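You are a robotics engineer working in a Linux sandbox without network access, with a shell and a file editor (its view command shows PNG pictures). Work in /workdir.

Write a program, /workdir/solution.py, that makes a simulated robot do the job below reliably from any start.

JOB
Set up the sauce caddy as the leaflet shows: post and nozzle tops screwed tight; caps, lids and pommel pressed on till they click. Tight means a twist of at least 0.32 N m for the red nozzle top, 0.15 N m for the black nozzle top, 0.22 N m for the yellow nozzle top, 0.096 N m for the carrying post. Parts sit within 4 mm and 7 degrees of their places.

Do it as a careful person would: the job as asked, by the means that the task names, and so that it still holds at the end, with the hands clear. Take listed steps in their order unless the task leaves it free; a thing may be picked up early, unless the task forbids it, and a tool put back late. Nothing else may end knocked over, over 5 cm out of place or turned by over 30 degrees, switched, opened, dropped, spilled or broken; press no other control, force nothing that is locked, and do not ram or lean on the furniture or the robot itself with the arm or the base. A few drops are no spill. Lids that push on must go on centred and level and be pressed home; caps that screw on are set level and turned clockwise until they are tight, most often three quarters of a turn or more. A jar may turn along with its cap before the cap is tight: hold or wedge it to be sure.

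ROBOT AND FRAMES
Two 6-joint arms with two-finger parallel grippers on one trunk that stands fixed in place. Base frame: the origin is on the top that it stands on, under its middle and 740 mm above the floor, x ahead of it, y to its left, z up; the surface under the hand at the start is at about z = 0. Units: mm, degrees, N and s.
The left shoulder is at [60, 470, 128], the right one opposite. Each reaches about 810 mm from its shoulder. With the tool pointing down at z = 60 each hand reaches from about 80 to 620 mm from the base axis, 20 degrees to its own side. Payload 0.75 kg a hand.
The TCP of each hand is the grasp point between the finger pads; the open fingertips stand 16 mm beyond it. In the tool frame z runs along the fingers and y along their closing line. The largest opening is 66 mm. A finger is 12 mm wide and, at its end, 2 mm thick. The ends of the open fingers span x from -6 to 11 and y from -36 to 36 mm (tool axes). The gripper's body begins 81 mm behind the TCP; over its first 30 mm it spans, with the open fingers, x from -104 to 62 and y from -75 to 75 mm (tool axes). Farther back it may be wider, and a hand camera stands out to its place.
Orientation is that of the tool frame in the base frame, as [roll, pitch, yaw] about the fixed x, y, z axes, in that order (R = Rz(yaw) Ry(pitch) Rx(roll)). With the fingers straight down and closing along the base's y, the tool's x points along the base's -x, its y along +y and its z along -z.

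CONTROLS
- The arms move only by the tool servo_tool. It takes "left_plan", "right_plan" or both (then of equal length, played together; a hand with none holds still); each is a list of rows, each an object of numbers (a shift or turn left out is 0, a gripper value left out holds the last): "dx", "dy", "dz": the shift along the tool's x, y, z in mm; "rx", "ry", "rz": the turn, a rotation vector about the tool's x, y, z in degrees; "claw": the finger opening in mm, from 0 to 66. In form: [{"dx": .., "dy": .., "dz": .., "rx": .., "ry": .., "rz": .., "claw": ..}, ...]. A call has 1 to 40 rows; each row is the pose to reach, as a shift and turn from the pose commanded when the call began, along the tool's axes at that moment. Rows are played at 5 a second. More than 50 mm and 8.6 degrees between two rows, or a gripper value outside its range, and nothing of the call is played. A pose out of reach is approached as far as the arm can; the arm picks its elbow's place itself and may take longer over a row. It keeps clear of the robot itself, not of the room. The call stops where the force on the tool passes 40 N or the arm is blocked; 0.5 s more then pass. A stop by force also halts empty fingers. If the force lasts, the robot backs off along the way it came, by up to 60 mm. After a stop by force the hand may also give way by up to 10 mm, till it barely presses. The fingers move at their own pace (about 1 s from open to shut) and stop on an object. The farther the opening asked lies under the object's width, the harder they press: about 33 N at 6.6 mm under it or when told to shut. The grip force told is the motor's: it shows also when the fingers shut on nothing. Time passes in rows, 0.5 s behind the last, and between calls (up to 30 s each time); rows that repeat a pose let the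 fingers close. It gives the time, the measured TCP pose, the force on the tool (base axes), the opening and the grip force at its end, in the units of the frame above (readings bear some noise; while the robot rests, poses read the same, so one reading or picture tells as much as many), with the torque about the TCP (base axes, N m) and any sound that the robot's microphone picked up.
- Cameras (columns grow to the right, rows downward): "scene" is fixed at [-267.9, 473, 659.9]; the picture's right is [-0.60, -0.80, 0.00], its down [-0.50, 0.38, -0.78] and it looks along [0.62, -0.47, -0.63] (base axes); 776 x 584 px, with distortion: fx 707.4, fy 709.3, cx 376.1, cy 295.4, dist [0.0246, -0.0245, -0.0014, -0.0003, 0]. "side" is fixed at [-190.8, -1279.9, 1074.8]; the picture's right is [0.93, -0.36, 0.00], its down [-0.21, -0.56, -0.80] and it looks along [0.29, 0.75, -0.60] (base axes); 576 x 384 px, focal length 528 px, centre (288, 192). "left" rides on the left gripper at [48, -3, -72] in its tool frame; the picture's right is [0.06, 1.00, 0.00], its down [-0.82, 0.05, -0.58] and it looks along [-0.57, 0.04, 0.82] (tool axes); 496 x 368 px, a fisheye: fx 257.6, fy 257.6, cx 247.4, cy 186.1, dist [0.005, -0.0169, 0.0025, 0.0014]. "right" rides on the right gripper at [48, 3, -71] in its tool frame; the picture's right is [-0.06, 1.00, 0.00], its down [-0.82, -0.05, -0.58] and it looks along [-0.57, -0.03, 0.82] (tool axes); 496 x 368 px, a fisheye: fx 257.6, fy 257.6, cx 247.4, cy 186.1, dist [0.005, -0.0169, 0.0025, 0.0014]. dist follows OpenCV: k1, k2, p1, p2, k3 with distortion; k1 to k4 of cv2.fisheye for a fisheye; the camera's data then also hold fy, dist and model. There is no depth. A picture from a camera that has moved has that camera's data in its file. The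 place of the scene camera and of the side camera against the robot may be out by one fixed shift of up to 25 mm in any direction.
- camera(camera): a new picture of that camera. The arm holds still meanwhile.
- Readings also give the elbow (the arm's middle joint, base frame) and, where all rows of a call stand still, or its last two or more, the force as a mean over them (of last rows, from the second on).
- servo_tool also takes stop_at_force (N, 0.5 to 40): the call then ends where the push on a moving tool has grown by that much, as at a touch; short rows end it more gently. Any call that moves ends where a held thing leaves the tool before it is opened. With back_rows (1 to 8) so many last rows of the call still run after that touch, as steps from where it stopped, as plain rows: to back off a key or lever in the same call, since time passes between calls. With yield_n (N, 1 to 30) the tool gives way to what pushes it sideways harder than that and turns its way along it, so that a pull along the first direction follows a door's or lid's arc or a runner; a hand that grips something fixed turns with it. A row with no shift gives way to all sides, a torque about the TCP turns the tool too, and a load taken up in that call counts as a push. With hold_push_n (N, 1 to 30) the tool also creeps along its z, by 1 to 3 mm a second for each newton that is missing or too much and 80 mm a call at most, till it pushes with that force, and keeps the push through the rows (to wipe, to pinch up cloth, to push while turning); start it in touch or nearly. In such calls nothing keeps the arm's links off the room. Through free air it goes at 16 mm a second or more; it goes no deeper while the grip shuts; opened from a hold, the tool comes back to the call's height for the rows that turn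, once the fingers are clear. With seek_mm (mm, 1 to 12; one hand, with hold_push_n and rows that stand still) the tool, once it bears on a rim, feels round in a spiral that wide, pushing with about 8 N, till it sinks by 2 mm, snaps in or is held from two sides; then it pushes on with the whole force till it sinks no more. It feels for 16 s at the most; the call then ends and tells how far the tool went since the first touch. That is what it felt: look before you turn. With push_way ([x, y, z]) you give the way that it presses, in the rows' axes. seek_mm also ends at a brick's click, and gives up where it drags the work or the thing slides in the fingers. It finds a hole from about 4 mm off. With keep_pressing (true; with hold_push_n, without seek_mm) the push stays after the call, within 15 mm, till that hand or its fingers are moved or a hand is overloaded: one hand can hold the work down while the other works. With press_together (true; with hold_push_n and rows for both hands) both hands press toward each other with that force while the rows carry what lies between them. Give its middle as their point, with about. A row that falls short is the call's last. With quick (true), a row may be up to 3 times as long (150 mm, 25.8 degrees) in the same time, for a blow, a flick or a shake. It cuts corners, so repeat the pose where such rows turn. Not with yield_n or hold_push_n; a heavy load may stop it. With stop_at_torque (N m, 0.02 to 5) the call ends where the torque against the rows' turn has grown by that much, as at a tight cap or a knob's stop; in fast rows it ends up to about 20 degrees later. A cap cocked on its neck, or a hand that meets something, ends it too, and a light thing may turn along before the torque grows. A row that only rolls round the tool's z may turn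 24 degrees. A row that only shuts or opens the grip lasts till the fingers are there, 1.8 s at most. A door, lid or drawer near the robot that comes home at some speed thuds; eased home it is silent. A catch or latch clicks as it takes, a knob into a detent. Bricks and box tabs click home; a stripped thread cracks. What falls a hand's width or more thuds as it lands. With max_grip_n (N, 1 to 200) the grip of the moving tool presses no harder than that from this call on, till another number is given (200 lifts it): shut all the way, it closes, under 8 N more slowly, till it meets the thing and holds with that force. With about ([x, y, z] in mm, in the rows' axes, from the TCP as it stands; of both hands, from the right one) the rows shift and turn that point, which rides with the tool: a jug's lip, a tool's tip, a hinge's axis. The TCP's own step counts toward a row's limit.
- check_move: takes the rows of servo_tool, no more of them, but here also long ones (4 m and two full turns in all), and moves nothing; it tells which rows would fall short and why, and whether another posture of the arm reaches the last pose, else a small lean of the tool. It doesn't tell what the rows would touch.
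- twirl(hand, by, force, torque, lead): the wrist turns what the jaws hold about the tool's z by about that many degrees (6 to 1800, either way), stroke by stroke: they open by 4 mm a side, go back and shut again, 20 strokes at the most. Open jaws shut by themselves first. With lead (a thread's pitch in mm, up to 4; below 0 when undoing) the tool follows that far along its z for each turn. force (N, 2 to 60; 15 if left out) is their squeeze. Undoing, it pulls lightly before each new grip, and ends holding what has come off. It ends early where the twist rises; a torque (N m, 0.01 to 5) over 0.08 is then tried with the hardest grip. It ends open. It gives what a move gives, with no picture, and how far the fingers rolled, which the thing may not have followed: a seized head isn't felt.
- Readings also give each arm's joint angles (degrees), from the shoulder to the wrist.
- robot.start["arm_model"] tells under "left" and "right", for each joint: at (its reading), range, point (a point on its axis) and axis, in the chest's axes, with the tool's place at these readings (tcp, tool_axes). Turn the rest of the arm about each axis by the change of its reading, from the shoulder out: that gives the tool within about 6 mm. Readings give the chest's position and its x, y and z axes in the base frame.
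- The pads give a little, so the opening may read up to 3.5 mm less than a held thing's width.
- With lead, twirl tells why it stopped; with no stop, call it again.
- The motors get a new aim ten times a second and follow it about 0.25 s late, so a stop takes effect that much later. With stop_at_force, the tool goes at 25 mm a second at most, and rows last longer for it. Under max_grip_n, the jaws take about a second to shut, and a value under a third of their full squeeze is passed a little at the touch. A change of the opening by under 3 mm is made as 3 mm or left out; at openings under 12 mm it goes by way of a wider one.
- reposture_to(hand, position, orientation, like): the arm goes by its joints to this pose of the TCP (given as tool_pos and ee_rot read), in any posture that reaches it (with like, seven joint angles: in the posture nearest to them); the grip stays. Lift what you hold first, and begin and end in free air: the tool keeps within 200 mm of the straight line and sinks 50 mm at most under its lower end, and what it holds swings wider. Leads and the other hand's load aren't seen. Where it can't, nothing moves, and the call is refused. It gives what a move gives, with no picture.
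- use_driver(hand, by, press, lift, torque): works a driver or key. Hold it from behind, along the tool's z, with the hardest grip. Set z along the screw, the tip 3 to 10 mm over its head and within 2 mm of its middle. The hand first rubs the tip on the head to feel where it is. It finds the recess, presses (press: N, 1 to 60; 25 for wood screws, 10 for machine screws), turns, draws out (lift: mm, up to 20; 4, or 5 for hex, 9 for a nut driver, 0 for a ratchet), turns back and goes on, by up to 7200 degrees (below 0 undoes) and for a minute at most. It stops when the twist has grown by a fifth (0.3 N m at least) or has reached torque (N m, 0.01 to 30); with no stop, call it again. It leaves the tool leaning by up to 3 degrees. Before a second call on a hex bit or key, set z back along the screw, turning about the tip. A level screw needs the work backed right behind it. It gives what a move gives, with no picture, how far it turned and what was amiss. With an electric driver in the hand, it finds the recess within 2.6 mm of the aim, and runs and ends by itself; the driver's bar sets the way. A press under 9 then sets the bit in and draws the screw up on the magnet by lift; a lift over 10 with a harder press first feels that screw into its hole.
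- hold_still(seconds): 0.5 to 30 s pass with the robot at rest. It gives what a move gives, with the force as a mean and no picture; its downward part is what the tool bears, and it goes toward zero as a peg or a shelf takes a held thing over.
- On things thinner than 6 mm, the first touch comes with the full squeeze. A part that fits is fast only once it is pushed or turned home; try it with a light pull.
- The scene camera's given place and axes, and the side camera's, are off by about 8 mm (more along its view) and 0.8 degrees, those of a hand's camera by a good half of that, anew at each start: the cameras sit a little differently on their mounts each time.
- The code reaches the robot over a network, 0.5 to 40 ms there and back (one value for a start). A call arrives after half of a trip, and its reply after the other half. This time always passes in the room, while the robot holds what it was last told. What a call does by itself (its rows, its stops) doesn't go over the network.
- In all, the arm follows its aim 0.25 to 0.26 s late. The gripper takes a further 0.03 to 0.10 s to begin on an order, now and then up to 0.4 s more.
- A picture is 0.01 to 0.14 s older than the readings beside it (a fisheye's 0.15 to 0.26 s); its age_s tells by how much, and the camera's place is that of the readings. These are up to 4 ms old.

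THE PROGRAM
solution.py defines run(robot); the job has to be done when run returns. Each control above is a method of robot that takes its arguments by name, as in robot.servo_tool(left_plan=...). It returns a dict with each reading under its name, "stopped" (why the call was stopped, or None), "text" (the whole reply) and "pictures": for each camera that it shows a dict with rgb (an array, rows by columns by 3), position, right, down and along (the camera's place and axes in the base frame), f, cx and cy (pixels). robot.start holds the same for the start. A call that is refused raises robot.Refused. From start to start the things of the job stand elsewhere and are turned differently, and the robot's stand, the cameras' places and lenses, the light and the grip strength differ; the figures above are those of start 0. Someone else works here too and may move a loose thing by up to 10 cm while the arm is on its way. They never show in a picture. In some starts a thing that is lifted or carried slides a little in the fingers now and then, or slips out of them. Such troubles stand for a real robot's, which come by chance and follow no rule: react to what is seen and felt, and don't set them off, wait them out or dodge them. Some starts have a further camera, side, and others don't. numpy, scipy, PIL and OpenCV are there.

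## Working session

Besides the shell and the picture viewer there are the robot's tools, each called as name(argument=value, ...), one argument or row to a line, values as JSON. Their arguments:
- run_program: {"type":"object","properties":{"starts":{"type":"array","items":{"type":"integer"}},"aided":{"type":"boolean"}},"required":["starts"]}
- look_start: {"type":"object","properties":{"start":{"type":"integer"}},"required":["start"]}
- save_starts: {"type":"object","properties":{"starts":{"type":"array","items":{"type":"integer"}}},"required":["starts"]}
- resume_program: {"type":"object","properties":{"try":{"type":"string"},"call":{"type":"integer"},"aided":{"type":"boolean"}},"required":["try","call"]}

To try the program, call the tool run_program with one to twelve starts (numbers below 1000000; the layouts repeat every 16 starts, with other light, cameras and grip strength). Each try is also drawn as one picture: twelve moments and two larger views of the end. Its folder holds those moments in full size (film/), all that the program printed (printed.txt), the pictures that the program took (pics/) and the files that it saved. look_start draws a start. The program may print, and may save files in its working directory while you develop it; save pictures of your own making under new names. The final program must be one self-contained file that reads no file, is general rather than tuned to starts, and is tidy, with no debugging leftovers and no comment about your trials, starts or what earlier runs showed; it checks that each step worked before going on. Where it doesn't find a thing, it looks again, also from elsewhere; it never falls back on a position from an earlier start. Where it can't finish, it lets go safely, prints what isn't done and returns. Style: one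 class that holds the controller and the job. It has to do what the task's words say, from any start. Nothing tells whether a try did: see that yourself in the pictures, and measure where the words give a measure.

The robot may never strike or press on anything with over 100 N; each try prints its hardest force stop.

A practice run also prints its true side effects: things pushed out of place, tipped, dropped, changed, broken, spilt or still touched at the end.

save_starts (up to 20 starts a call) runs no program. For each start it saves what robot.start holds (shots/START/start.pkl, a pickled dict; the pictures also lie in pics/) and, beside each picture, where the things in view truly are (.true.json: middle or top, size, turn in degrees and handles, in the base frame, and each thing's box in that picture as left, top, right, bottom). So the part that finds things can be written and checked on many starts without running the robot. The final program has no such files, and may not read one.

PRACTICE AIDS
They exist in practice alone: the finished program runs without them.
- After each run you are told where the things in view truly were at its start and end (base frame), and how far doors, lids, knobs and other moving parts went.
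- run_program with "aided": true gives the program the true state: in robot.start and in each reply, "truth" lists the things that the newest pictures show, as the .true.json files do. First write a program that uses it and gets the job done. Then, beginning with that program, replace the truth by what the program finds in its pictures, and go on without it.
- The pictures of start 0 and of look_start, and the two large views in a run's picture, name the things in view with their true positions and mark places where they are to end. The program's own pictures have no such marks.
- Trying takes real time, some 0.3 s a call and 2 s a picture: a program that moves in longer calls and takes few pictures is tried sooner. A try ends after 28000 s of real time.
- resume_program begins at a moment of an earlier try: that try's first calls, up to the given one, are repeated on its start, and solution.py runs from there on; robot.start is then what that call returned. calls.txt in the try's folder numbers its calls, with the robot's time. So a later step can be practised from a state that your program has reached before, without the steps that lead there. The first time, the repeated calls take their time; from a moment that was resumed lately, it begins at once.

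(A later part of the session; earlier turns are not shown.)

```bash
cd /workdir; cat src/c_sense.py src/d_move.py
```

```text
from b_vision import *
# ---------------------------------------------------------------- the robot and its job

# An arm's model: joint offsets, sag at shoulder and elbow, camera mount, origin of the caddy.
MODEL_GUESS = np.array([0, -0.3, -0.6, 0, 0, 0, 0.3, 0.6, 0, 0, 0, 0, 0, 0, 280, -30, 0])
MODEL_SPREAD = np.array([0.6, 0.6, 0.6, 2, 2, 2, 0.2, 0.3, 6, 6, 6, 0.4, 0.4, 0.4, 200, 200, 3])
POSE_NOISE = np.diag(np.array([0.4, 0.4, 0.4, 0.08, 0.08, 0.08]) ** 2)
MOUNT_NOISE = np.diag(np.array([0.2, 0.2, 0.2, 0.1, 0.1, 0.15]) ** 2)


def softened(weight, noise):
    return np.linalg.solve(np.eye(6) + weight @ noise, weight)


def joint_errors(model, q):
    errors = np.broadcast_to(model[:6], q.shape).copy()
    fore = np.sin(np.radians(q[..., 1] + q[..., 2]))
    errors[..., 1] += model[6] * (np.sin(np.radians(q[..., 1] + 11)) + fore) / 1.5
    errors[..., 2] += model[7] * fore
    return errors


SAUCES = {'red': 120, 'black': 40, 'yellow': -40}
RELISHES = {'green': 120, 'orange': 40, 'blue': -40}
SPOONS = {'first': ((150, 115), (55, -118)), 'second': ((150, 65), (0, -118)),
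          'third': ((150, 15), (-55, -118))}
POST_STAND = (150, -55)
# The caddy's own rings, sockets, holders and stud: x, y, radius, top.
FIXTURES = ([(50, y, 28.7, 42) for y in SAUCES.values()]
            + [(-50, y, 29.5, 28) for y in RELISHES.values()]
            + [(*holder, 9, 31) for holder, _ in SPOONS.values()]
            + [(*socket, 7.5, 42) for _, socket in SPOONS.values()] + [(0, 0, 3, 27)])
# The feet of the arms and of the camera pole, in the base frame.
FEET = [(60, 470, 102, 75), (60, -470, 102, 75), (0, 0, 52, 100)]
POLE = np.array([(0, 0, 60), (-200, 0, 690.0)])
LYING = about(EZ, np.arange(0, 360, 30.0))[..., 0]
ON_FLOOR = np.array([50, 50, 0.01, 0.01, 0.01, 0.01])


class Sense:
    def __init__(self, robot):
        self.robot, self.now = robot, robot.start
        self.arms = {hand: SimpleNamespace(model=MODEL_GUESS.copy(), mount=None, fingers=None,
                                           sights=[], tweak=np.zeros(6), aim=self.reading(hand), adrift=True,
                                           way=np.zeros(6), held=None) for hand in SIDE}
        self.parts = {}
        self.gains = {hand: np.ones(3) for hand in SIDE}
        for kind, colours in (('bottle', ('red', 'yellow', 'black')), ('pot', RELISHES),
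                              ('lid', RELISHES), ('nozzle', SAUCES), ('pommel', ['brown']),
                              ('cap', SAUCES)):
            for colour in colours:
                self.add_part(f'{colour} {kind}', kind, colour)
        self.add_part('post', 'post', 'pale', pose([*POST_STAND, TRAY_FLOOR]))
        for name, (holder, _) in SPOONS.items():
            self.add_part(f'{name} spoon', 'spoon', 'pale', pose([*holder, TRAY_FLOOR]))

    def add_part(self, name, kind, colour, frame=None):
        self.parts[name] = SimpleNamespace(name=name, kind=kind, colour=colour, frame=frame,
                                           in_hand=None, done=False)

    def standing_about(self, *except_for):
        """The parts whose places are known and that no hand holds."""
        return [part for part in self.parts.values() if part.frame is not None
                and part.in_hand is None and not any(part is other for other in except_for)]

    # ------------------------------------------------------------ readings and calibration

    def reading(self, hand):
        rotation = Rotation.from_euler('xyz', self.now[hand + '_ee_rot'], degrees=True)
        return pose(self.now[hand + '_tool_pos'], rotation.as_matrix())

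    def joints(self, hand):
        return backward(hand, self.reading(hand))

    def gap(self, hand):
        return self.now[hand + '_finger_gap']

    def modelled(self, hand, q, model):
        return pose(-model[14:]) @ forward(hand, q + joint_errors(model, q))

    def tool(self, hand):
        """Where the tool truly is."""
        arm = self.arms[hand]
        return nudged(self.modelled(hand, self.joints(hand), arm.model), arm.tweak)

    def joints_for(self, hand, frames):
        """The joint readings at which the tool truly is at these poses."""
        arm = self.arms[hand]
        q = backward(hand, pose(arm.model[14:]) @ nudged(frames, -arm.tweak))
        return q - joint_errors(arm.model, q)

    def calibrate(self, hand):
        """Fits the arm's model to all camera poses that were measured so far."""
        arm = self.arms[hand]
        q, cameras, weights = (np.array(column) for column in zip(*arm.sights))
        weights = np.concatenate([weights, [arm.fingers[1]]])

        def misfit(model):
            mount = nudged(arm.mount, model[8:14])
            return np.vstack([twist_between(cameras, self.modelled(hand, q, model) @ mount),
                              twist_between(arm.fingers[0], mount)])

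        prior = np.diag(1 / MODEL_SPREAD ** 2)
        for step in range(4):
            error = misfit(arm.model)
            slopes = np.stack([misfit(arm.model + 0.01 * e) - error for e in np.eye(17)], -1) / 0.01
            size = np.einsum('ni,nij,nj->n', error, weights, error)
            trust = 1 / (1 + size / 12) if step else np.ones(len(size))
            weighted = np.swapaxes(slopes, 1, 2) @ weights * trust[:, None, None]
            pull = (weighted @ error[..., None]).sum(0)[:, 0] + prior @ (arm.model - MODEL_GUESS)
            arm.model = arm.model - np.linalg.solve((weighted @ slopes).sum(0) + prior, pull)

    def snap(self, hand):
        """A picture of a hand's camera, in the tool's frame."""
        arm = self.arms[hand]
        shot = self.robot.camera(camera=hand)['pictures'][hand]
        view = SimpleNamespace(rgb=shot['rgb'], hand=hand, gap=self.gap(hand), masks={},
                               focus=np.array([shot['f'], shot['fy']]),
                               centre=np.array([shot['cx'], shot['cy']]),
                               lens=np.append(np.flip(shot['dist']), 1))
        axes = np.array([shot['right'], shot['down'], shot['along']]).T
        camera = pose(shot['position'], Rotation.from_matrix(axes).as_matrix())
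        if arm.mount is None:
            arm.mount = inverse(self.reading(hand)) @ camera
        if len(arm.sights) == 0:
            mount, weight = fit_mount(view, arm.mount)
            arm.fingers = mount, softened(weight, MOUNT_NOISE)
            arm.model[8:14] = twist_between(arm.mount, mount)
        view.q = backward(hand, camera @ inverse(arm.mount))
        view.camera = nudged(arm.mount, arm.model[8:14])
        rows, columns = np.indices(view.rgb.shape[:2])
        rim = np.hypot(columns - view.centre[0], rows - view.centre[1]) > 262
        rim[:2] = rim[-2:] = rim[:, :2] = rim[:, -2:] = True
        view.free = np.uint8(~rim & (silhouette(view, finger_bodies(view.gap), 2) == 0))
        return view

    def place_view(self, view):
        arm = self.arms[view.hand]
        view.tool = self.modelled(view.hand, view.q, arm.model)
        view.camera = view.tool @ nudged(arm.mount, arm.model[8:14])

    def look(self, hand):
        """Takes a picture and improves the calibration with the tray and plate in it."""
        arm, view = self.arms[hand], self.snap(hand)
        self.place_view(view)
        usable = view.free
        if not arm.sights:
            view.camera = pose(search_tray(view)) @ view.camera
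            spread, reaches, needed = [30, 30, 8, 3, 3, 3], (25, 25, 20, 20, 15, 15, 10, 10), 140
        elif len(arm.sights) < 4:
            spread, reaches, needed = [5, 5, 3, 1, 1, 1], (16, 16, 12, 10), 60
        else:
            spread, reaches, needed = [2, 2, 2, 0.5, 0.5, 0.5], (), 30
        prior = np.diag(1 / np.square(spread))
        weight, view.agree = fit_camera(view, usable, prior, reaches + (7, 5, 4, 3, 3))
        arm.tweak = np.zeros(6)
        if view.agree >= needed:
            arm.sights.append((view.q, view.camera, softened(weight, POSE_NOISE)))
            self.calibrate(hand)
        self.place_view(view)
        bare = silhouette(view, [TRAY]) & usable & (1 - silhouette(view, [PLATE], 4))
        if np.count_nonzero(bare) > 3000 and view.agree >= needed:
            tray = np.median(view.rgb[bare > 0], axis=0)
            gain = TRAY_COLOUR / tray
            if tray.max() > 245:
                gain = self.gains[hand] / self.gains[hand][2] * gain[2]
            self.gains[hand] = gain
        view.gain = self.gains[hand]
        return view

    # ------------------------------------------------------------ finding things

    def usable(self, view, part):
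        """The pixels where no other known thing hides the part or could be taken for it."""
        eye, hiding = view.camera[:3, 3], []
        distance = np.inf if part.frame is None else np.linalg.norm(middle(part) - eye)
        for other in self.standing_about(part):
            alike = other.colour == part.colour or part.colour in ('black', 'brown')
            if alike or np.linalg.norm(middle(other) - eye) < distance and other.colour != 'pale':
                hiding += bodies(other)
        if part.colour == 'black':
            origin = self.arms[view.hand].model[14:]
            hiding += [lathe((r, 0), (r, top)) + [x, y, 0] - origin for x, y, r, top in FEET]
            elbow = arm_points(view.hand, view.q)[0]
            for a, b, r in ((*POLE, 24), (shoulder(view.hand), elbow, 50),
                            (shoulder(view.hand) - 90 * EZ, shoulder(view.hand), 62),
                            (shoulder(view.hand) - [190, 0, 90], shoulder(view.hand) - 90 * EZ, 62)):
                joints = np.linspace(a, b, 4) - origin
                hiding += [np.vstack([r * BALL + c, r * BALL + d]) for c, d in zip(joints, joints[1:])]
            hiding += [lathe((6, 30), (6, 42)) + [*socket, 0] for _, socket in SPOONS.values()]
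        return view.free & (1 - silhouette(view, hiding, 1))

    def search(self, part, views, spots, axes):
        """The best resting pose for a part in these views, and how well it agrees with them."""
        usables, best = [self.usable(view, part) for view in views], (0.0, None)
        for frame in likely_poses(part, views, usables, spots, axes):
            spread = ON_FLOOR + [0, 0, 0, 0, 0, 30 * (abs(frame[2, 2]) < 0.7)]
            frame = fit_part(part, frame, views, usables, spread, reaches=(5, 4, 3))[0]
            best = max(best, (agreement(part, frame, views, usables), frame), key=lambda b: b[0])
        return best
from c_sense import *


def box_points(low, high, step=14.0):
    """Points on the faces of a box."""
    axes = [np.linspace(a, b, int(np.ceil((b - a) / step)) + 1) for a, b in zip(low, high)]
    points = np.array(np.meshgrid(*axes)).reshape(3, -1).T
    return points[((points == low) | (points == high)).any(1)]


def finger_points():
    """Points on the +y finger with the jaws shut."""
    sections = [(16, -2, 6, 0, 2), (11, -4, 9, 0.5, 4.5), (5, -6, 11, 1, 7), (-3, -9, 12, 2, 10.5),
                (-12, -12, 14, 3, 14.5), (-22, -16, 16, 4, 19), (-33, -20, 19, 5, 23),
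                (-44, -24, 22, 6, 27), (-55, -28, 30, 7, 30), (-67, -30, 30, 7, 31)]
    return np.array([(x, y, z) for z, x0, x1, y0, y1 in sections
                     for x in np.linspace(x0, x1, 3 + (z < -20)) for y in (y0, y1)])


FINGER_POINTS = finger_points()
HAND_POINTS = np.vstack([box_points((-28, -75, -110), (30, 75, -81)),
                         box_points((38, -16, -92), (62, 16, -62)),
                         box_points((-104, -23, -135), (-58, 23, -85), 16),
                         box_points((-58, -20, -140), (-28, 20, -110), 20),
                         box_points((-34, -38, -170), (36, 38, -110), 20)])
# Friction of each joint, and the weight that it bears, as the lead of its aim over its place.
FRICTION = np.array([0.15, 0.68, 0.42, 0.2, 0.25, 0.18])


def cylinder_distance(points, radius, low, high):
    side = np.hypot(points[..., 0], points[..., 1]) - radius
    end = np.maximum(low - points[..., 2], points[..., 2] - high)
    return np.hypot(np.maximum(side, 0), np.maximum(end, 0)) + np.minimum(np.maximum(side, end), 0)


def rod_distance(points, a, b):
    share = np.clip((points - a) @ (b - a) / ((b - a) @ (b - a)), 0, 1)
    return np.linalg.norm(points - a - share[..., None] * (b - a), axis=-1)


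def eased(count):
    share = np.arange(1, count + 1) / count
    return 0.55 * share + 0.45 * share ** 2 * (3 - 2 * share)


def joint_lead(q, way):
    """How far the aim must lie ahead of joints that last moved this way."""
    upper = np.radians(q[..., 1])
    out = (59.55 * np.cos(upper) + 300 * np.sin(upper) + 300 * np.sin(upper + np.radians(q[..., 2])))
    lead = FRICTION * way + [0, -0.2, -0.2, 0, 0, 0]
    lead[..., 1] += (0.13 * way[..., 1] - 0.3) * (out - 400) / 100
    return lead


class Trouble(Exception):
    """A step went wrong in a way that a new attempt may mend."""


class Move(Sense):
    # ------------------------------------------------------------ clearance

    def hand_points(self, gap):
        finger = FINGER_POINTS + gap / 2 * EY
        return np.vstack([finger, finger * [1, -1, 1], HAND_POINTS])

    def clearance(self, hand, q, gap, load=None, ignore=()):
        """Least distance between the arm, at each row of joint readings, and all else.

        load is a part and its pose in the tool frame; it counts as a piece of the arm.
        """
        arm = self.arms[hand]
        origin = arm.model[14:]
        elbow, wrist, axes = arm_points(hand, q + joint_errors(arm.model, q))
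        local = self.hand_points(gap)
        if load is not None:
            skin = [lathe(*np.linspace(a, b, 2 + int(b[1] - a[1]) // 14))[::4]
                    for piece in PROFILES[load[0].kind] for a, b in zip(piece, piece[1:])]
            local = np.vstack([local, carry(load[1], np.vstack(skin))])
            ignore = (*ignore, load[0])
        points = carry(pose(wrist + 200 * axes[..., 2] - origin, axes), local)
        fore = wrist[:, None] + (elbow - wrist)[:, None] * np.linspace(0, 1, 9)[:, None] - origin
        points = np.concatenate([points, fore], 1)
        radii = np.append(np.zeros(len(local)), [42, 42, 36, 33, 33, 36, 40, 45, 50])
        x, y, z = np.moveaxis(points, -1, 0)
        shelf = np.stack([140 - x, y + 78, abs(z - 422) - 22], -1)
        leaflet = np.stack([0.89 * (200 + 0.5 * z - x), abs(y) - 235, z - 285], -1)
        away = np.minimum(shelf.max(-1), leaflet.max(-1))
        low_by_design = np.append(10 * (local[:, 2] > -20), np.zeros(9))
        away = np.minimum(away, np.minimum(390 - x, z - floor_at(points) + low_by_design))
        away = np.minimum(away, rod_distance(points + origin, *POLE) - 24)
        least = (away - radii).min(1)
        solids = [(pose(origin * -1 + [x, y, 0]), r, 0, top) for x, y, r, top in FEET]
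        solids += [(pose(shoulder(hand) * [1, 1, 0] - origin), 62, 0, 175)]
        solids += [(pose([x, y, 0]), r, 0, top) for x, y, r, top in FIXTURES]
        for part in self.standing_about(*ignore):
            solids += [(part.frame, max(r for r, _ in piece), piece[0][1], piece[-1][1])
                       for piece in PROFILES[part.kind]]
        low, high = points.min(1) - 45, points.max(1) + 45
        for frame, radius, bottom, top in solids:
            ends = carry(frame, np.array([bottom * EZ, top * EZ]))
            near = ((high > ends.min(0) - radius) & (low < ends.max(0) + radius)).all(1)
            if near.any():
                inside = carry(inverse(frame), points[near])
                away = cylinder_distance(inside, radius, bottom, top) - radii
                least[near] = np.minimum(least[near], away.min(1))
        other = OTHER[hand]
        elbow, wrist, axes = arm_points(other, self.joints(other))
        for a, b, radius in ((elbow, wrist, 45), (wrist, wrist + 200 * axes[:, 2], 45),
                             (wrist + 85 * axes[:, 2], wrist + 90 * axes[:, 2], 110)):
            away = rod_distance(points[:, ::5] + origin, a, b) - radius - radii[::5]
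            least = np.minimum(least, away.min(1))
        return least

    def load(self, hand):
        part = self.arms[hand].held
        return None if part is None else (part, part.in_hand)

    def stretch(self, hand, a, b, step=8.0):
        """Joint readings from a to b, so dense that nothing on the hand skips more than step."""
        size = abs(b - a) @ np.radians([500, 500, 400, 150, 250, 110]) * 0.7
        return np.linspace(a, b, int(size / step) + 2)

    def route(self, hand, start, goal, gap, load):
        """Corners of a clear path through joint space, or None."""
        ends = self.clearance(hand, np.array([start, goal]), gap, load)
        ends_at = forward(hand, np.array([start, goal]))

        def clear(a, b):
            q = self.stretch(hand, a, b)
            apart = np.linalg.norm(forward(hand, q)[:, None, :3, 3] - ends_at[:, :3, 3], axis=-1)
            wanted = np.minimum(14, (ends - 1.5 + 0.15 * apart).min(1))
            return all((self.clearance(hand, q[k], gap, load) >= wanted[k]).all()
                       for k in (slice(None, None, 6), slice(None)))

        def drawn_back(q):
            frame = forward(hand, q)
            inward = unit((shoulder(hand) - frame[:3, 3]) * [1, 1, 0])
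            shifts = [up * EZ + back * inward for up in (25, 55, 90, 140, 200)
                      for back in (0, 25, 60, 110, 170)]
            shifts += [-far * frame[:3, 2] for far in (40, 90)]
            trials = backward(hand, pose(np.array(shifts)) @ frame)
            trials = trials[joint_room(trials) > 0]
            return trials[self.clearance(hand, trials, gap, load) > 12] if len(trials) else trials

        if clear(start, goal):
            return [goal]
        home = self.joints_for(hand, self.rest_pose(hand))
        nodes = np.vstack([start, goal, drawn_back(start), drawn_back(goal), home,
                           np.append(home[:5], start[5]), np.append(home[:5], goal[5])])
        costs = (abs(nodes[:, None] - nodes) * [1.5, 1.5, 1, 1, 1, 1]).max(-1) + 12
        checked = {(0, 1): False}
        costs[0, 1] = np.inf
        for _ in range(150):
            total, before = dijkstra(np.where(np.isinf(costs), 0, costs), indices=0,
                                     return_predecessors=True)
            if np.isinf(total[1]):
                break
            chain = [1]
            while chain[0] != 0:
                chain.insert(0, before[chain[0]])
            for edge in zip(chain, chain[1:]):
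                if edge not in checked:
                    checked[edge] = clear(*nodes[list(edge)])
                if not checked[edge]:
                    costs[edge] = np.inf
                    break
            else:
                return list(nodes[chain[1:]])
        return None

    def rest_pose(self, hand):
        return pose(np.array([235, 300 * SIDE[hand], 290]) - self.arms[hand].model[14:], DOWN)

    # ------------------------------------------------------------ moving

    def call(self, tool, **arguments):
        self.now = getattr(self.robot, tool)(**arguments)
        return self.now

    def anchor(self, hand):
        """Makes the robot's commanded pose known again, in free air."""
        arm = self.arms[hand]
        try:
            self.call('reposture_to', hand=hand,
                      position=[float(v) for v in self.now[hand + '_tool_pos']],
                      orientation=[float(v) for v in self.now[hand + '_ee_rot']])
        except self.robot.Refused:
            pass

    def send(self, hand, aims, claw=None, **options):
        """Plays commanded poses; tells whether all of them were played."""
        arm, poses = self.arms[hand], [self.arms[hand].aim]
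        for aim in aims:
            twist = twist_between(poses[-1], aim)
            count = int(max(np.linalg.norm(twist[:3]) / 48, np.linalg.norm(twist[3:]) / 8.0)) + 1
            poses += list(nudged(poses[-1], np.arange(1, count + 1)[:, None] / count * twist))
        poses = np.array(poses[1:])
        while len(poses):
            rows = twist_between(np.eye(4), inverse(arm.aim) @ poses[:40])
            jumps = np.linalg.norm(np.diff(rows[:, 3:], axis=0), axis=1)
            rows = rows[:1 + np.append(jumps > 8.55, True).argmax()]
            plan = [dict(zip(('dx', 'dy', 'dz', 'rx', 'ry', 'rz'), map(float, row))) for row in rows]
            if claw is not None:
                plan[0]['claw'] = float(np.clip(claw, 0, OPEN))
            reply = self.call('servo_tool', **{hand + '_plan': plan}, **options)
            arm.aim, poses = poses[len(rows) - 1], poses[len(rows):]
            if reply['stopped'] or 'out of reach' in reply['text']:
                arm.aim, arm.adrift = self.reading(hand), True
                return False
        return True

    def follow(self, hand, path, trimmed=False, rest=0, **options):
        """Leads the joints through these readings, with an aim ahead to beat their friction."""
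        arm, here = self.arms[hand], self.joints(hand)
        trim = backward(hand, arm.aim) - here - joint_lead(here, arm.way) if trimmed else 0
        aims, last = [], here
        for q in path:
            arm.way = np.where(abs(q - last) > 0.04, np.sign(q - last), arm.way)
            aims.append(forward(hand, q + joint_lead(q, arm.way) + trim))
            last = q
        return self.send(hand, aims + aims[-1:] * rest, **options)

    def travel(self, hand, goal, claw=None, rest=1):
        """Takes the tool to a pose by a path that is clear of everything."""
        arm = self.arms[hand]
        if arm.adrift:
            arm.aim, arm.adrift = self.reading(hand), False
            self.anchor(hand)
        arm.tweak = np.zeros(6)
        here, there = self.joints(hand), self.joints_for(hand, goal)
        gap = max(self.gap(hand), claw or 0)
        corners = joint_room(there) > -1 and self.route(hand, here, there, gap, self.load(hand))
        if not corners:
            raise Trouble('no clear way for the arm')
        path = []
        for a, b in zip([here] + corners, corners):
            whole = forward(hand, np.linspace(a, b, 9))
            steps = 8 * twist_between(whole[:-1], whole[1:])
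            count = max(np.linalg.norm(steps[:, :3], axis=1).max() / 34,
                        np.linalg.norm(steps[:, 3:], axis=1).max() / 6.2, abs(b - a).max() / 9)
            path += list(a + (b - a) * eased(int(count) + 1)[:, None])
        if not self.follow(hand, path, claw=claw, rest=rest):
            raise Trouble('the arm was stopped on its way')

    def slide(self, hand, goal, step=12.0, trimmed=True, **options):
        """Takes the tool to a pose in a straight line."""
        here = self.tool(hand)
        twist = twist_between(here, goal)
        count = int(max(np.linalg.norm(twist[:3]) / step, np.linalg.norm(twist[3:]) / 5)) + 1
        path = self.joints_for(hand, nudged(here, eased(count)[:, None] * twist))
        if not (joint_room(path) > -5).all():
            raise Trouble('a pose is out of reach')
        return self.follow(hand, path, trimmed, **options)

    def miss(self, hand, goal, point=10 * EZ):
        """How far a point that rides with the tool is from where the goal would have it."""
        return carry(self.tool(hand), point[None])[0] - carry(goal, point[None])[0]

    def settle(self, hand, goal, point=10 * EZ, within=(0.5, 0.5, 0.8), tries=4):
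        """Corrects the tool till that point is where the goal has it."""
        for _ in range(tries):
            if (abs(self.miss(hand, goal, point)) < within).all():
                break
            self.slide(hand, goal)
        return self.miss(hand, goal, point)

    def claw(self, hand, opening, rows=2, **options):
        self.send(hand, [self.arms[hand].aim] * rows, claw=opening, **options)
        return self.gap(hand)
```

```bash
cd /workdir; cat src/e_job.py dev/harness.py dev/u1.py dev/u2.py dev/u3.py dev/u4.py
```

```text
from d_move import *

PAD = np.array([1.7, 0, 10.5])
GRIP_HEIGHT = {'post': 108, 'bottle': 76, 'nozzle': 8, 'cap': 10.5, 'pot': 34, 'lid': 7.5,
               'spoon': 54, 'pommel': 22.5}
GRIP_WIDTH = {'post': 18, 'bottle': 48, 'nozzle': 40, 'cap': 14, 'pot': 49, 'lid': 57, 'spoon': 8,
              'pommel': 38}
YAWS = np.arange(0, 360, 15.0)
LEANS = (0, 12, -12, 24, -24, 36, -36, 48, -48)
# Where each camera looks to find the loose things: x, y and the way it faces.
SURVEY = {'left': [(60, 400, 70), (130, 230, 0), (40, 130, -80), (-30, 320, -170), (-170, 260, -170)],
          'right': [(80, -280, 0), (40, -110, 80), (-30, -300, 170), (-190, -260, 170)]}


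def grip_pose(kind, lean, spin=0.0):
    """The tool's pose in the frame of a part that it holds."""
    return pose(GRIP_HEIGHT[kind] * EZ, facing(spin, lean)) @ pose(-PAD)


def opening_for(kind):
    return min(OPEN, GRIP_WIDTH[kind] + 22.0)


def backed(tool, distance):
    return tool @ pose(-distance * EZ)


class Job(Move):
    def rate(self, hand, tools, gap, load=None, ignore=()):
        """A cost for each tool pose: high near limits and things, infinite where it won't do."""
        q = self.joints_for(hand, tools)
        room = joint_room(q)
        costs = np.full(len(q), np.inf)
        if (room > 0).any():
            space = self.clearance(hand, q[room > 0], gap, load, ignore)
            costs[room > 0] = np.where(space > 2, 40 * np.maximum(0, 1 - space / 12) ** 2, np.inf)
        return costs + 12 * np.maximum(0, 1 - room / 12)

    def effort(self, hand, tools):
        return np.nan_to_num(abs(self.joints_for(hand, tools) - self.joints(hand)).max(-1)) / 40

    def viewpoint(self, hand, target, distance, yaw=None):
        """A tool pose from which the camera has a free look at the target."""
        yaws, leans = (a.ravel() for a in np.meshgrid(YAWS, (0, -12, 12, 24, 36)))
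        axes = facing(yaws, leans)
        mount = self.arms[hand].mount[:3, 3]
        tools = pose(target - axes @ (mount + distance * unit(np.array([-0.22, 0, 1]))), axes)
        costs = self.rate(hand, tools, self.gap(hand), self.load(hand)) + abs(leans + 4) / 6
        costs += self.effort(hand, tools) if yaw is None else abs((yaws - yaw + 180) % 360 - 180) / 8
        if np.isinf(costs.min()):
            raise Trouble('no place to look from')
        return tools[costs.argmin()]

    def survey(self):
        self.views = []
        for hand in SIDE:
            self.anchor(hand)
            self.arms[hand].adrift = False
            tool = self.tool(hand)
            self.slide(hand, pose([min(0, 225 - self.reading(hand)[0, 3]), 0, 0]) @ tool, 35, False)
        for hand, side in SIDE.items():
            first = np.array([230, 200 * side, 330]) - self.arms[hand].model[14:]
            self.travel(hand, pose(first, DOWN), claw=OPEN)
            self.views.append(self.look(hand))
            for x, y, yaw in SURVEY[hand]:
                self.travel(hand, self.viewpoint(hand, np.array([x, y, 0]), 385, yaw))
                self.views.append(self.look(hand))
            self.travel(hand, self.rest_pose(hand), rest=0)
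        for view in self.views:
            self.place_view(view)
        for part in self.parts.values():
            if part.frame is None:
                hand = 'left' if part.colour in SAUCES else 'right'
                spots = np.mgrid[-380:290:4.0, -560:620:4.0, 0:1].reshape(3, -1).T
                spots = spots[(spots[:, 1] * SIDE[hand] > -60)
                              & (spots[:, 0] + self.arms[hand].model[14] > -110)]
                axes = [EZ, *LYING[:6]] if part.kind == 'cap' else [EZ]
                part.score, frame = self.search(part, [v for v in self.views if v.hand == hand], spots, axes)
                if part.score > 0.3:
                    part.frame = frame

    def plan(self, part, goal, hands=tuple(SIDE), leans=LEANS, ignore=()):
        """The cheapest way to take a part and set it at goal: cost, hand, grips here and there."""
        best = (np.inf, None, None, None)
        for hand in hands:
            for lean in leans:
                grips = grip_pose(part.kind, lean, YAWS)
                gap = opening_for(part.kind)
                takes, puts = part.frame @ grips, goal @ grips
                take = np.maximum(self.rate(hand, takes, gap, ignore=[part]),
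                                  self.rate(hand, raised(takes, 25), gap, ignore=[part]))
                take += self.effort(hand, takes)
                if np.isinf(take.min()):
                    continue
                put = np.maximum(self.rate(hand, puts, gap, ignore=[part, *ignore]),
                                 self.rate(hand, raised(puts, 30), gap, ignore=[part, *ignore]))
                rolls = [np.nan_to_num(self.joints_for(hand, tools)[:, 5]) for tools in (takes, puts)]
                costs = take[:, None] + put + abs(rolls[0][:, None] - rolls[1]) / 40 + abs(lean) / 5
                i, j = np.unravel_index(costs.argmin(), costs.shape)
                best = min(best, (costs[i, j], hand, grips[i], grips[j]), key=lambda b: b[0])
        return best
import sys,pickle,time,os,traceback,copy
import numpy as np
np.set_printoptions(suppress=True,linewidth=170,precision=1)
class Spy:
    "robot wrapper that logs"
    def __init__(s,r,n=0): s.r=r;s.start=r.start;s.Refused=r.Refused;s.log=[];s.n=n;s.c=None
    def __getattr__(s,name):
        f=getattr(s.r,name)
        def g(**k):
            r=f(**k);s.n+=1
            s.log.append(dict(n=s.n,name=name,k=k,r=r,last=s.c.now if s.c is not None and name=='camera' else None))
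            t=[l for l in r['text'].split('\n') if not l.startswith(('left_','right_','chest','clock','stops so')) and 'joints allow' not in l] if name!='camera' else []
            if t: print(f'   [{s.n} {name}]',' | '.join(t)[:420])
            return r
        return g
def mark(c,name):
    d={k:v for k,v in vars(c).items() if k!='robot'}
    pickle.dump((c.robot.n,d),open(f'ck_{name}.pkl','wb'));print(f'MARK {name} call {c.robot.n} t={c.now["clock"]}')
def begin(cls,robot,ck=None):
    sys.stdout=open('out.txt','w',buffering=1)
    s=Spy(robot);c=cls(s);s.c=c
    if ck:
        s.n,d=pickle.load(open(ck,'rb'));vars(c).update(d)
        if 'left_tool_pos' in robot.start: c.now=robot.start
    return c
def end(c): pickle.dump(dict(start=c.robot.start,log=c.robot.log),open('log.pkl','wb'));mark(c,'end')
def guard(c,f):
    try: f()
    except Exception: traceback.print_exc(file=sys.stdout)
    end(c)
def st(c,h,tag=''):
    M=c.tool(h);print(tag,h[0],'tcp',M[:3,3],'z',(M[:3,2]*57.3).round(1)[:2],'gap',c.gap(h),'grip',c.now[h+'_grip_force'],'F',c.now[h+'_force'],'M',c.now[h+'_moment'],'t',c.now['clock'])
import sys,pickle,glob,time;sys.path.insert(0,'/workdir/src')
from b_vision import *
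from geo import save,sheet
from studs import STUD
np.set_printoptions(suppress=True,linewidth=170,precision=1)
def rd(r,h): return pose(r[h+'_tool_pos'],Rotation.from_euler('xyz',r[h+'_ee_rot'],degrees=True).as_matrix())
def mk(p,r,h):
    cam=pose(p['position'],Rotation.from_matrix(np.array([p['right'],p['down'],p['along']]).T).as_matrix())
    return SimpleNamespace(rgb=p['rgb'],camera=cam,focus=np.array([p['f'],p['fy']]),centre=np.array([p['cx'],p['cy']]),lens=np.r_[p['dist'][::-1],1],gap=r[h+'_finger_gap'],tool=rd(r,h))
def dots(v,X,k=1.3,im=None,col=(255,0,255)):
    if im is None: im=cv2.resize(v.rgb,None,fx=k,fy=k,interpolation=cv2.INTER_CUBIC)
    for u in (project(v,X)+.5)*k-.5:
        if abs(u).max()<5000: cv2.circle(im,(int(u[0]*16),int(u[1]*16)),8,col,-1,cv2.LINE_AA,4)
    return im
if __name__=='__main__':
  ims=[]
  for st in range(8):
    D=pickle.load(open(f'../runs/009_start{st}/log.pkl','rb'))
    for h in SIDE:
        V=[mk(e['r']['pictures'][h],e['last'],h) for e in D['log'] if e['name']=='camera' and h in e['r']['pictures']]
        X=inverse(V[0].tool)@V[0].camera;t=time.time()
        m,W=fit_mount(V[0],X);m2,_=fit_mount(V[3],X)
        out=[]
        for v in V:
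            v.camera=m;v.free=1-silhouette(v,finger_bodies(v.gap),3)
            yy,xx=np.indices(v.free.shape);v.free[np.hypot(xx-v.centre[0],yy-v.centre[1])>265]=0;v.free[:2]=v.free[-2:]=0;v.free[:,:2]=v.free[:,-2:]=0
            v.camera=pose([-280,30,0])@v.tool@m;c0=v.camera
            s=search_tray(v);v.camera=pose(s)@v.camera
            w,n=fit_camera(v,v.free,np.diag(1/np.array([30,30,8,3,3,3.])**2),(25,25,20,20,15,15,10,10,7,5,4,3,3))
            out.append((n,(np.array([280,-30])-twist_between(c0,v.camera)[:2]-STUD[st]).round().astype(int).tolist()))
        print(st,h[0],twist_between(X,m),abs(twist_between(m,m2)).max().round(1),out,round(time.time()-t,1))
        if st in(2,3,7): v=V[0];im=dots(v,np.vstack([outline(v,b,5)[0] for b in(TRAY,PLATE)]));im[cv2.resize(v.free,im.shape[1::-1])==0]//=2;im[cv2.resize(v.free,im.shape[1::-1])==0,2]+=90;ims.append(im)
  save('../tmp/a.png',sheet(ims,3))
import sys,pickle,glob,time;sys.path.insert(0,'/workdir/src')
from c_sense import *
from u1 import dots,save,sheet,STUD
class Fake:
    def __init__(s,start): s.start=start
    def camera(s,camera): return s.r
def replay(run,cls=Sense):
    D=pickle.load(open(f'../runs/{run}/log.pkl','rb'));F=Fake(D['start']);c=cls(F);V={h:[] for h in SIDE}
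    for e in D['log']:
        if e['name']=='camera' and e['k']['camera'] in SIDE:
            F.r=e['r'];c.now=e['last'];h=e['k']['camera'];V[h].append(c.look(h))
    for h in SIDE:
        for v in V[h]: c.place_view(v)
    return c,V
if __name__=='__main__':
  out={}
  for st in range(8):
    t=time.time();c,V=replay(f'009_start{st}');out[st]=V
    for h,a in c.arms.items():
        q,M,W=(np.array(x) for x in zip(*a.sights));e=twist_between(M,c.modelled(h,q,a.model)@nudged(a.mount,a.model[8:14]))
        print(st,h[0],a.model[:8],a.model[14:]-[*STUD[st],0],[v.agree for v in V[h]],np.einsum('ni,nij,nj->n',e,W,e).round().astype(int),round(time.time()-t,1))
  pickle.dump(out,open('views009.pkl','wb'))
from u2 import *
import json
VV=pickle.load(open('views009.pkl','rb'))
def truth(st):
    al={}
    for f in glob.glob(f'../shots/{st}/pics/*.true.json'):
        for t in json.load(open(f))['things']: al[t['name']]=t
    return al
SH={'bottle':[lathe((24,0),(24,86),(16,98)),lathe((16,98),(16,114))],'top':[lathe((20,0),(20,15))],'cap':[lathe((5,2),(5,12))],'pot':[lathe((24,0),(24.7,44))],'lid':[lathe((28.5,0),(28.5,12))],'pommel':[lathe((13,14),(19,19),(19,26),(10,32))]}
if __name__=='__main__':
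  px={}
  for st,V in VV.items():
    tr=truth(st);O=[]
    for n,t in tr.items():
        k=n.split()[-1]
        if k in SH: O.append((n.split()[0],[b+[t['centre'][0]-STUD[st][0],t['centre'][1]-STUD[st][1],t['foot_top_z'][0]] for b in SH[k]]))
    O.append(('brown',[b+[150,-125,9] for b in SH['pommel']]))
    for h in V:
        for i,v in enumerate(V[h]):
            if i==2: continue
            ms=[silhouette(v,b) for c,b in O];tot=np.sum(ms,0);tray=silhouette(v,[TRAY]);pl=silhouette(v,[PLATE],4)
            er=lambda m,k=5:cv2.erode(np.uint8(m),np.ones((k,k),np.uint8))>0
            I=cv2.GaussianBlur(v.rgb,(0,0),.7).astype(float);tm=er((tray>0)&(pl==0)&(tot==0)&(v.free>0),9);ref=np.median(I[tm],0)
            if i==0: print(st,h[0],ref,end='; ')
            I=I/ref*[210,198,160]
            for (c,b),m in zip(O,ms): px.setdefault(c,[]).append(I[er((m>0)&(tot==1)&(v.free>0))][::3])
            px.setdefault('tray',[]).append(I[tm][::40]);px.setdefault('plate',[]).append(I[er((pl>0)&(v.free>0),15)][::20])
            px.setdefault('table',[]).append(I[er((silhouette(v,[block((-300,-500,-1),(190,600,0))])>0)&(tray==0)&(tot==0)&(v.free>0),9)][::40])
  print()
  im=np.full((900,1800,3),255,np.uint8);cols=dict(red=(255,0,0),yellow=(220,200,0),black=(0,0,0),green=(0,160,0),blue=(0,0,255),orange=(255,120,0),brown=(120,60,60),tray=(255,0,255),plate=(0,200,255),table=(150,150,150))
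  for c in ['table','plate','tray']+list(cols)[:7]:
    P=np.vstack(px[c]);hsv=cv2.cvtColor(np.float32(P[None]/255),cv2.COLOR_RGB2HSV)[0];hsv[:,0]=(hsv[:,0]+60)%360-60
    print(c,len(P),*[np.percentile(hsv[:,k]*m,[2,10,50,90,98]).round().astype(int) for k,m in enumerate((1,100,255))])
    for H,S,Vv in hsv[::max(1,len(hsv)//4000)]:
        cv2.circle(im,(int((H+30)*3.3),int(890-S*880)),1,cols[c],-1);cv2.circle(im,(900+int(Vv*800),int(890-S*880)),1,cols[c],-1)
  save('../tmp/a.png',im[::1,::1])
from u2 import *
from u3 import truth
NM={'bottle':'squeeze bottle','nozzle':'nozzle top','cap':'tip cap','pot':'relish pot','lid':'pot lid','pommel':'x'}
def overlay(c,v,k=1.3):
    return dots(v,np.vstack([outline(v,b,4)[0] for p in c.standing_about() for b in bodies(p)]+[outline(v,b,6)[0] for b in (TRAY,PLATE)]),k)
if __name__=='__main__':
  ims=[]
  for st in range(8):
    c,V=replay(f'009_start{st}');tr=truth(st);t=time.time();print(st,end=' ')
    for p in c.parts.values():
        if p.frame is not None: continue
        h='left' if p.colour in SAUCES else 'right';vs=[v for i,v in enumerate(V[h]) if i!=2 and v.agree>50]
        spots=np.mgrid[-380:290:4.,-560:620:4.,0:1].reshape(3,-1).T;spots=spots[spots[:,1]*SIDE[h]>-60]
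        sc,f=c.search(p,vs,spots,[EZ] if p.kind!='cap' else [EZ,*LYING[:6]])
        if sc>.3: p.frame=f
        T=tr.get(p.colour+' '+NM[p.kind])
        print(p.colour[:2]+p.kind[0],f'{sc:.2f}','' if T is None or f is None else (middle(p)[:2]+STUD[st]-T['centre'][:2]).round().astype(int) if p.frame is not None else 'X',end=' ')
    print(round(time.time()-t,1))
    if st in(3,5,7): ims+=[overlay(c,V['left'][0]),overlay(c,V['right'][0])]
  save('../tmp/a.png',sheet(ims[::2]+ims[1::2],3))
```

View /workdir/start0/pics/000_scene.png

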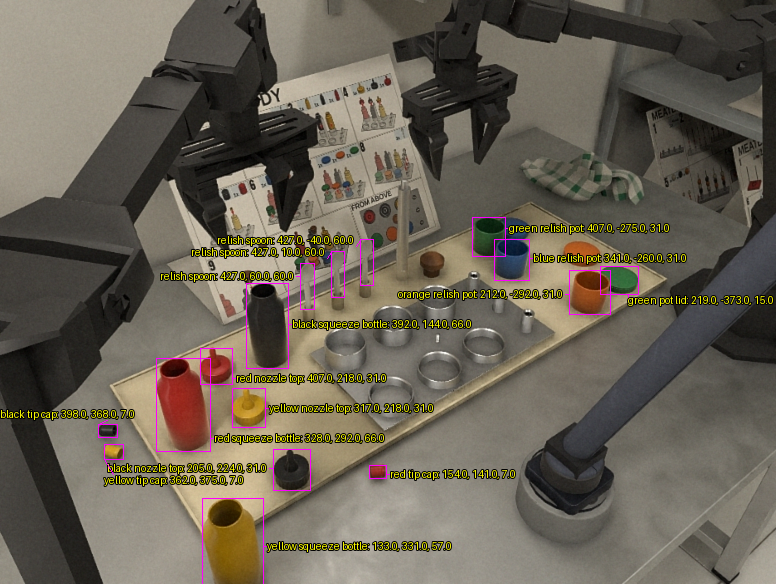

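run_program(
  starts=[4,12],
)

```text
start 4: the program ran to its end; ended at 72 s after 44 calls; force stops 0; side effects: caddy post is still touched; picture: runs/010_start4/film.png
truly, at the start (base frame, mm): red squeeze bottle middle [456.0, 384.0, 57.0], turned 64.0 degrees; black squeeze bottle middle [407.0, 295.0, 66.0], turned -90.0 degrees; yellow squeeze bottle middle [223.0, 368.0, 57.0], turned 129.0 degrees; green relish pot middle [385.0, -294.0, 31.0], turned 19.0 degrees; relish spoon middle [427.0, 60.0, 60.0], turned -90.0 degrees; orange relish pot middle [209.0, -277.0, 31.0], turned 119.0 degrees; relish spoon middle [427.0, 10.0, 60.0], turned -90.0 degrees; blue relish pot middle [298.0, -287.0, 31.0], turned 21.0 degrees; relish spoon middle [427.0, -40.0, 60.0], turned -90.0 degrees; red nozzle top middle [381.0, 209.0, 31.0], turned 64.0 degrees; red tip cap middle [193.0, 155.0, 16.0], turned 167.0 degrees; black nozzle top middle [207.0, 239.0, 31.0], turned -56.0 degrees; black tip cap middle [419.0, 130.0, 16.0], turned 92.0 degrees; yellow nozzle top middle [317.0, 218.0, 31.0], turned -90.0 degrees; yellow tip cap middle [438.0, 176.0, 16.0], turned 1.0 degrees; green pot lid middle [227.0, -375.0, 15.0], turned -90.0 degrees
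truly, at the end (base frame, mm): red squeeze bottle middle [456.0, 384.0, 57.0], turned 64.0 degrees; black squeeze bottle middle [407.0, 295.0, 66.0], turned -90.0 degrees; yellow squeeze bottle middle [223.0, 368.0, 57.0], turned 129.0 degrees; green relish pot middle [385.0, -294.0, 31.0], turned 19.0 degrees; relish spoon middle [427.0, 60.0, 60.0], turned -90.0 degrees; orange relish pot middle [209.0, -277.0, 31.0], turned 119.0 degrees; relish spoon middle [427.0, 10.0, 60.0], turned -90.0 degrees; blue relish pot middle [298.0, -287.0, 31.0], turned 21.0 degrees; relish spoon middle [427.0, -40.0, 60.0], turned -90.0 degrees; red nozzle top middle [381.0, 209.0, 31.0], turned 64.0 degrees; red tip cap middle [191.0, 156.0, 16.0], turned 150.0 degrees; black nozzle top middle [207.0, 239.0, 31.0], turned -56.0 degrees; black tip cap middle [418.0, 132.0, 16.0], turned 114.0 degrees; yellow nozzle top middle [317.0, 218.0, 31.0], turned -90.0 degrees; yellow tip cap middle [439.0, 178.0, 16.0], turned 68.0 degrees; green pot lid middle [227.0, -375.0, 15.0], turned -90.0 degrees

start 12: the program ran to its end; ended at 57 s after 31 calls; force stops 0; side effects: none; picture: runs/010_start12/film.png
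truly, at the start (base frame, mm): red squeeze bottle middle [520.0, 445.0, 57.0], turned -170.0 degrees; black squeeze bottle middle [436.0, 441.0, 57.0], turned 146.0 degrees; yellow squeeze bottle middle [165.0, 248.0, 57.0], turned -111.0 degrees; green relish pot middle [457.0, -225.0, 31.0], turned -90.0 degrees; relish spoon middle [477.0, 110.0, 60.0], turned -90.0 degrees; orange relish pot middle [277.0, -225.0, 31.0], turned -90.0 degrees; relish spoon middle [477.0, 60.0, 60.0], turned -90.0 degrees; blue relish pot middle [367.0, -225.0, 31.0], turned -90.0 degrees; relish spoon middle [477.0, 10.0, 60.0], turned -90.0 degrees; red nozzle top middle [371.0, 324.0, 31.0], turned 96.0 degrees; red tip cap middle [203.0, 192.0, 7.0], turned 80.0 degrees; black nozzle top middle [167.0, 357.0, 22.0], turned -174.0 degrees; black tip cap middle [410.0, 190.0, 16.0], turned 5.0 degrees; yellow nozzle top middle [390.0, 264.0, 31.0], turned -3.0 degrees; yellow tip cap middle [365.0, 424.0, 7.0], turned 75.0 degrees; green pot lid middle [122.0, -330.0, 6.0], turned 32.0 degrees
truly, at the end (base frame, mm): red squeeze bottle middle [520.0, 445.0, 57.0], turned -170.0 degrees; black squeeze bottle middle [436.0, 441.0, 57.0], turned 146.0 degrees; yellow squeeze bottle middle [165.0, 248.0, 57.0], turned -111.0 degrees; green relish pot middle [457.0, -225.0, 31.0], turned -90.0 degrees; relish spoon middle [477.0, 110.0, 60.0], turned -90.0 degrees; orange relish pot middle [277.0, -225.0, 31.0], turned -90.0 degrees; relish spoon middle [477.0, 60.0, 60.0], turned -90.0 degrees; blue relish pot middle [367.0, -225.0, 31.0], turned -90.0 degrees; relish spoon middle [477.0, 10.0, 60.0], turned -90.0 degrees; red nozzle top middle [371.0, 324.0, 31.0], turned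 96.0 degrees; red tip cap middle [203.0, 192.0, 7.0], turned 80.0 degrees; black nozzle top middle [167.0, 357.0, 22.0], turned -174.0 degrees; black tip cap middle [410.0, 190.0, 16.0], turned 5.0 degrees; yellow nozzle top middle [390.0, 264.0, 31.0], turned -3.0 degrees; yellow tip cap middle [365.0, 424.0, 7.0], turned 75.0 degrees; green pot lid middle [122.0, -330.0, 6.0], turned 32.0 degrees
```

```bash
cd /workdir/runs; cat 010_start4/out.txt 010_start12/out.txt; ls 010_start4 010_start4/pics
```

```text
MARK survey call 28 t=47.2
{'red bottle': (np.float64(0.9), [181.0, 440.0, 57.0]), 'yellow bottle': (np.float64(0.91), [-54.0, 423.0, 57.0]), 'black bottle': (np.float64(0.82), [136.0, 355.0, 66.0]), 'green pot': (np.float64(0.93), [107.0, -240.0, 31.0]), 'orange pot': (np.float64(0.96), [-68.0, -223.0, 31.0]), 'blue pot': (np.float64(0.92), [21.0, -233.0, 31.0]), 'green lid': (np.float64(1.0), [-49.0, -322.0, 15.0]), 'orange lid': (np.float64(1.0), [40.0, -322.0, 15.0]), 'blue lid': (np.float64(0.99), [147.0, -325.0, 15.0]), 'red nozzle': (np.float64(0.98), [104.0, 263.0, 31.0]), 'black nozzle': (np.float64(0.93), [-70.0, 294.0, 31.0]), 'yellow nozzle': (np.float64(1.0), [40.0, 273.0, 31.0]), 'brown pommel': (np.float64(0.99), [150.0, -126.0, 25.0]), 'red cap': (np.float64(0.97), [-84.0, 211.0, 18.0]), 'black cap': (np.float64(0.71), [140.0, 184.0, 18.0]), 'yellow cap': (np.float64(0.97), [161.0, 229.0, 18.0])}
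4.141344229697619 right [[ -0.5   0.9   0.1 149.7]
 [  0.8   0.5  -0.2 -54.5]
 [ -0.2   0.   -1.  127.6]
 [  0.    0.    0.    1. ]] [[ -0.7   0.7   0.1  -0.4]
 [  0.7   0.7  -0.1   0.4]
 [ -0.2   0.   -1.  130.6]
 [  0.    0.    0.    1. ]]
 r tcp [130.7 -33.3 192.2] z [ 7.6 -9.3] gap 65.9 grip 0.0 F [-13.0, -17.5, -9.0] M [0.34, -0.13, 0.05] t 55.0
 r tcp [150.8 -54.3 195.2] z [  5.1 -11.1] gap 40.0 grip 0.1 F [-5.0, -5.4, -1.9] M [0.04, 0.03, 0.04] t 62.8
40 [-1.5  1.4  0.2]
15 [0.4 1.3 3.5]
0 [ 0.2 -2.1 -2.1]
[0.8 2.4 0.7]
17.0
 r tcp [150.7 -51.7 129.9] z [ 6.3 -9.6] gap 17.0 grip 33.0 F [5.5, 7.3, 0.8] M [-0.15, 0.1, -0.03] t 70.5
 r tcp [148.3 -55.3 145.9] z [  5.3 -11.2] gap 17.0 grip 33.1 F [-14.4, -15.5, -6.1] M [0.15, -0.25, 0.05] t 71.7
MARK held call 44 t=71.7
Traceback (most recent call last):
  File "/workdir/dev/harness.py", line 28, in guard
    try: f()
         ~^^
  File "solution.py", line 19, in f
    c.travel(h,raised(T1,30));print(c.miss(h,raised(T1,30)));c.look(h);st(c,h);c.T1=T1;c.h=h;mark(c,'over')
    ~~~~~~~~^^^^^^^^^^^^^^^^^
  File "/workdir/src/d_move.py", line 234, in travel
    raise Trouble('no clear way for the arm')
d_move.Trouble: no clear way for the arm
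MARK end call 44 t=71.7
MARK survey call 28 t=47.1
{'red bottle': (np.float64(0.94), [195.0, 451.0, 57.0]), 'yellow bottle': (np.float64(0.91), [-163.0, 254.0, 57.0]), 'black bottle': (np.float64(0.97), [108.0, 444.0, 57.0]), 'green pot': (np.float64(0.91), [130.0, -221.0, 31.0]), 'orange pot': (np.float64(0.88), [-51.0, -221.0, 31.0]), 'blue pot': (np.float64(0.91), [40.0, -221.0, 31.0]), 'green lid': (np.float64(0.98), [-205.0, -327.0, 6.0]), 'orange lid': (np.float64(0.97), [25.0, -343.0, 15.0]), 'blue lid': (np.float64(0.98), [151.0, -337.0, 15.0]), 'red nozzle': (np.float64(0.97), [43.0, 329.0, 31.0]), 'black nozzle': (np.float64(0.94), [-160.0, 361.0, 22.0]), 'yellow nozzle': (np.float64(0.99), [63.0, 268.0, 31.0]), 'brown pommel': (np.float64(0.98), [144.0, -108.0, 25.0]), 'red cap': (np.float64(0.9), [-125.0, 197.0, 9.0]), 'black cap': (np.float64(0.75), [84.0, 195.0, 18.0]), 'yellow cap': (np.float64(0.95), [37.0, 428.0, 9.0])}
5.293260602044564 right [[  0.    1.    0.  150. ]
 [  1.    0.    0.2 -58.9]
 [  0.2   0.   -1.  126.9]
 [  0.    0.    0.    1. ]] [[ -0.2   1.   -0.1   1. ]
 [  0.9   0.3   0.2  -3.7]
 [  0.2   0.   -1.  129.9]
 [  0.    0.    0.    1. ]]
 r tcp [119.7 -58.5 193.3] z [10.9  2.5] gap 66.0 grip 0.1 F [-10.6, -13.7, -6.0] M [-0.03, -0.01, -0.05] t 56.6
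Traceback (most recent call last):
  File "/workdir/dev/harness.py", line 28, in guard
    try: f()
         ~^^
  File "solution.py", line 13, in f
    c.travel(h,raised(T0,75),claw=opening_for('post'));c.look(h);st(c,h)
    ~~~~~~~~^^^^^^^^^^^^^^^^^^^^^^^^^^^^^^^^^^^^^^^^^^
  File "/workdir/src/d_move.py", line 234, in travel
    raise Trouble('no clear way for the arm')
d_move.Trouble: no clear way for the arm
MARK end call 31 t=56.6
010_start4:
calls.txt
ck_end.pkl
ck_held.pkl
ck_survey.pkl
film
film.png
log.pkl
out.txt
pics
printed.txt
solution.py

010_start4/pics:
000_left.json
000_left.png
000_right.json
000_right.png
000_scene.json
000_scene.png
000_side.json
000_side.png
007_left.json
007_left.png
009_left.json
009_left.png
012_left.json
012_left.png
014_left.json
014_left.png
017_left.json
017_left.png
019_left.json
019_left.png
023_right.json
023_right.png
025_right.json
025_right.png
028_right.json
028_right.png
030_right.json
030_right.png
033_right.json
033_right.png
038_right.json
038_right.png
042_right.json
042_right.png
051_right.json
051_right.png
054_right.json
054_right.png
```

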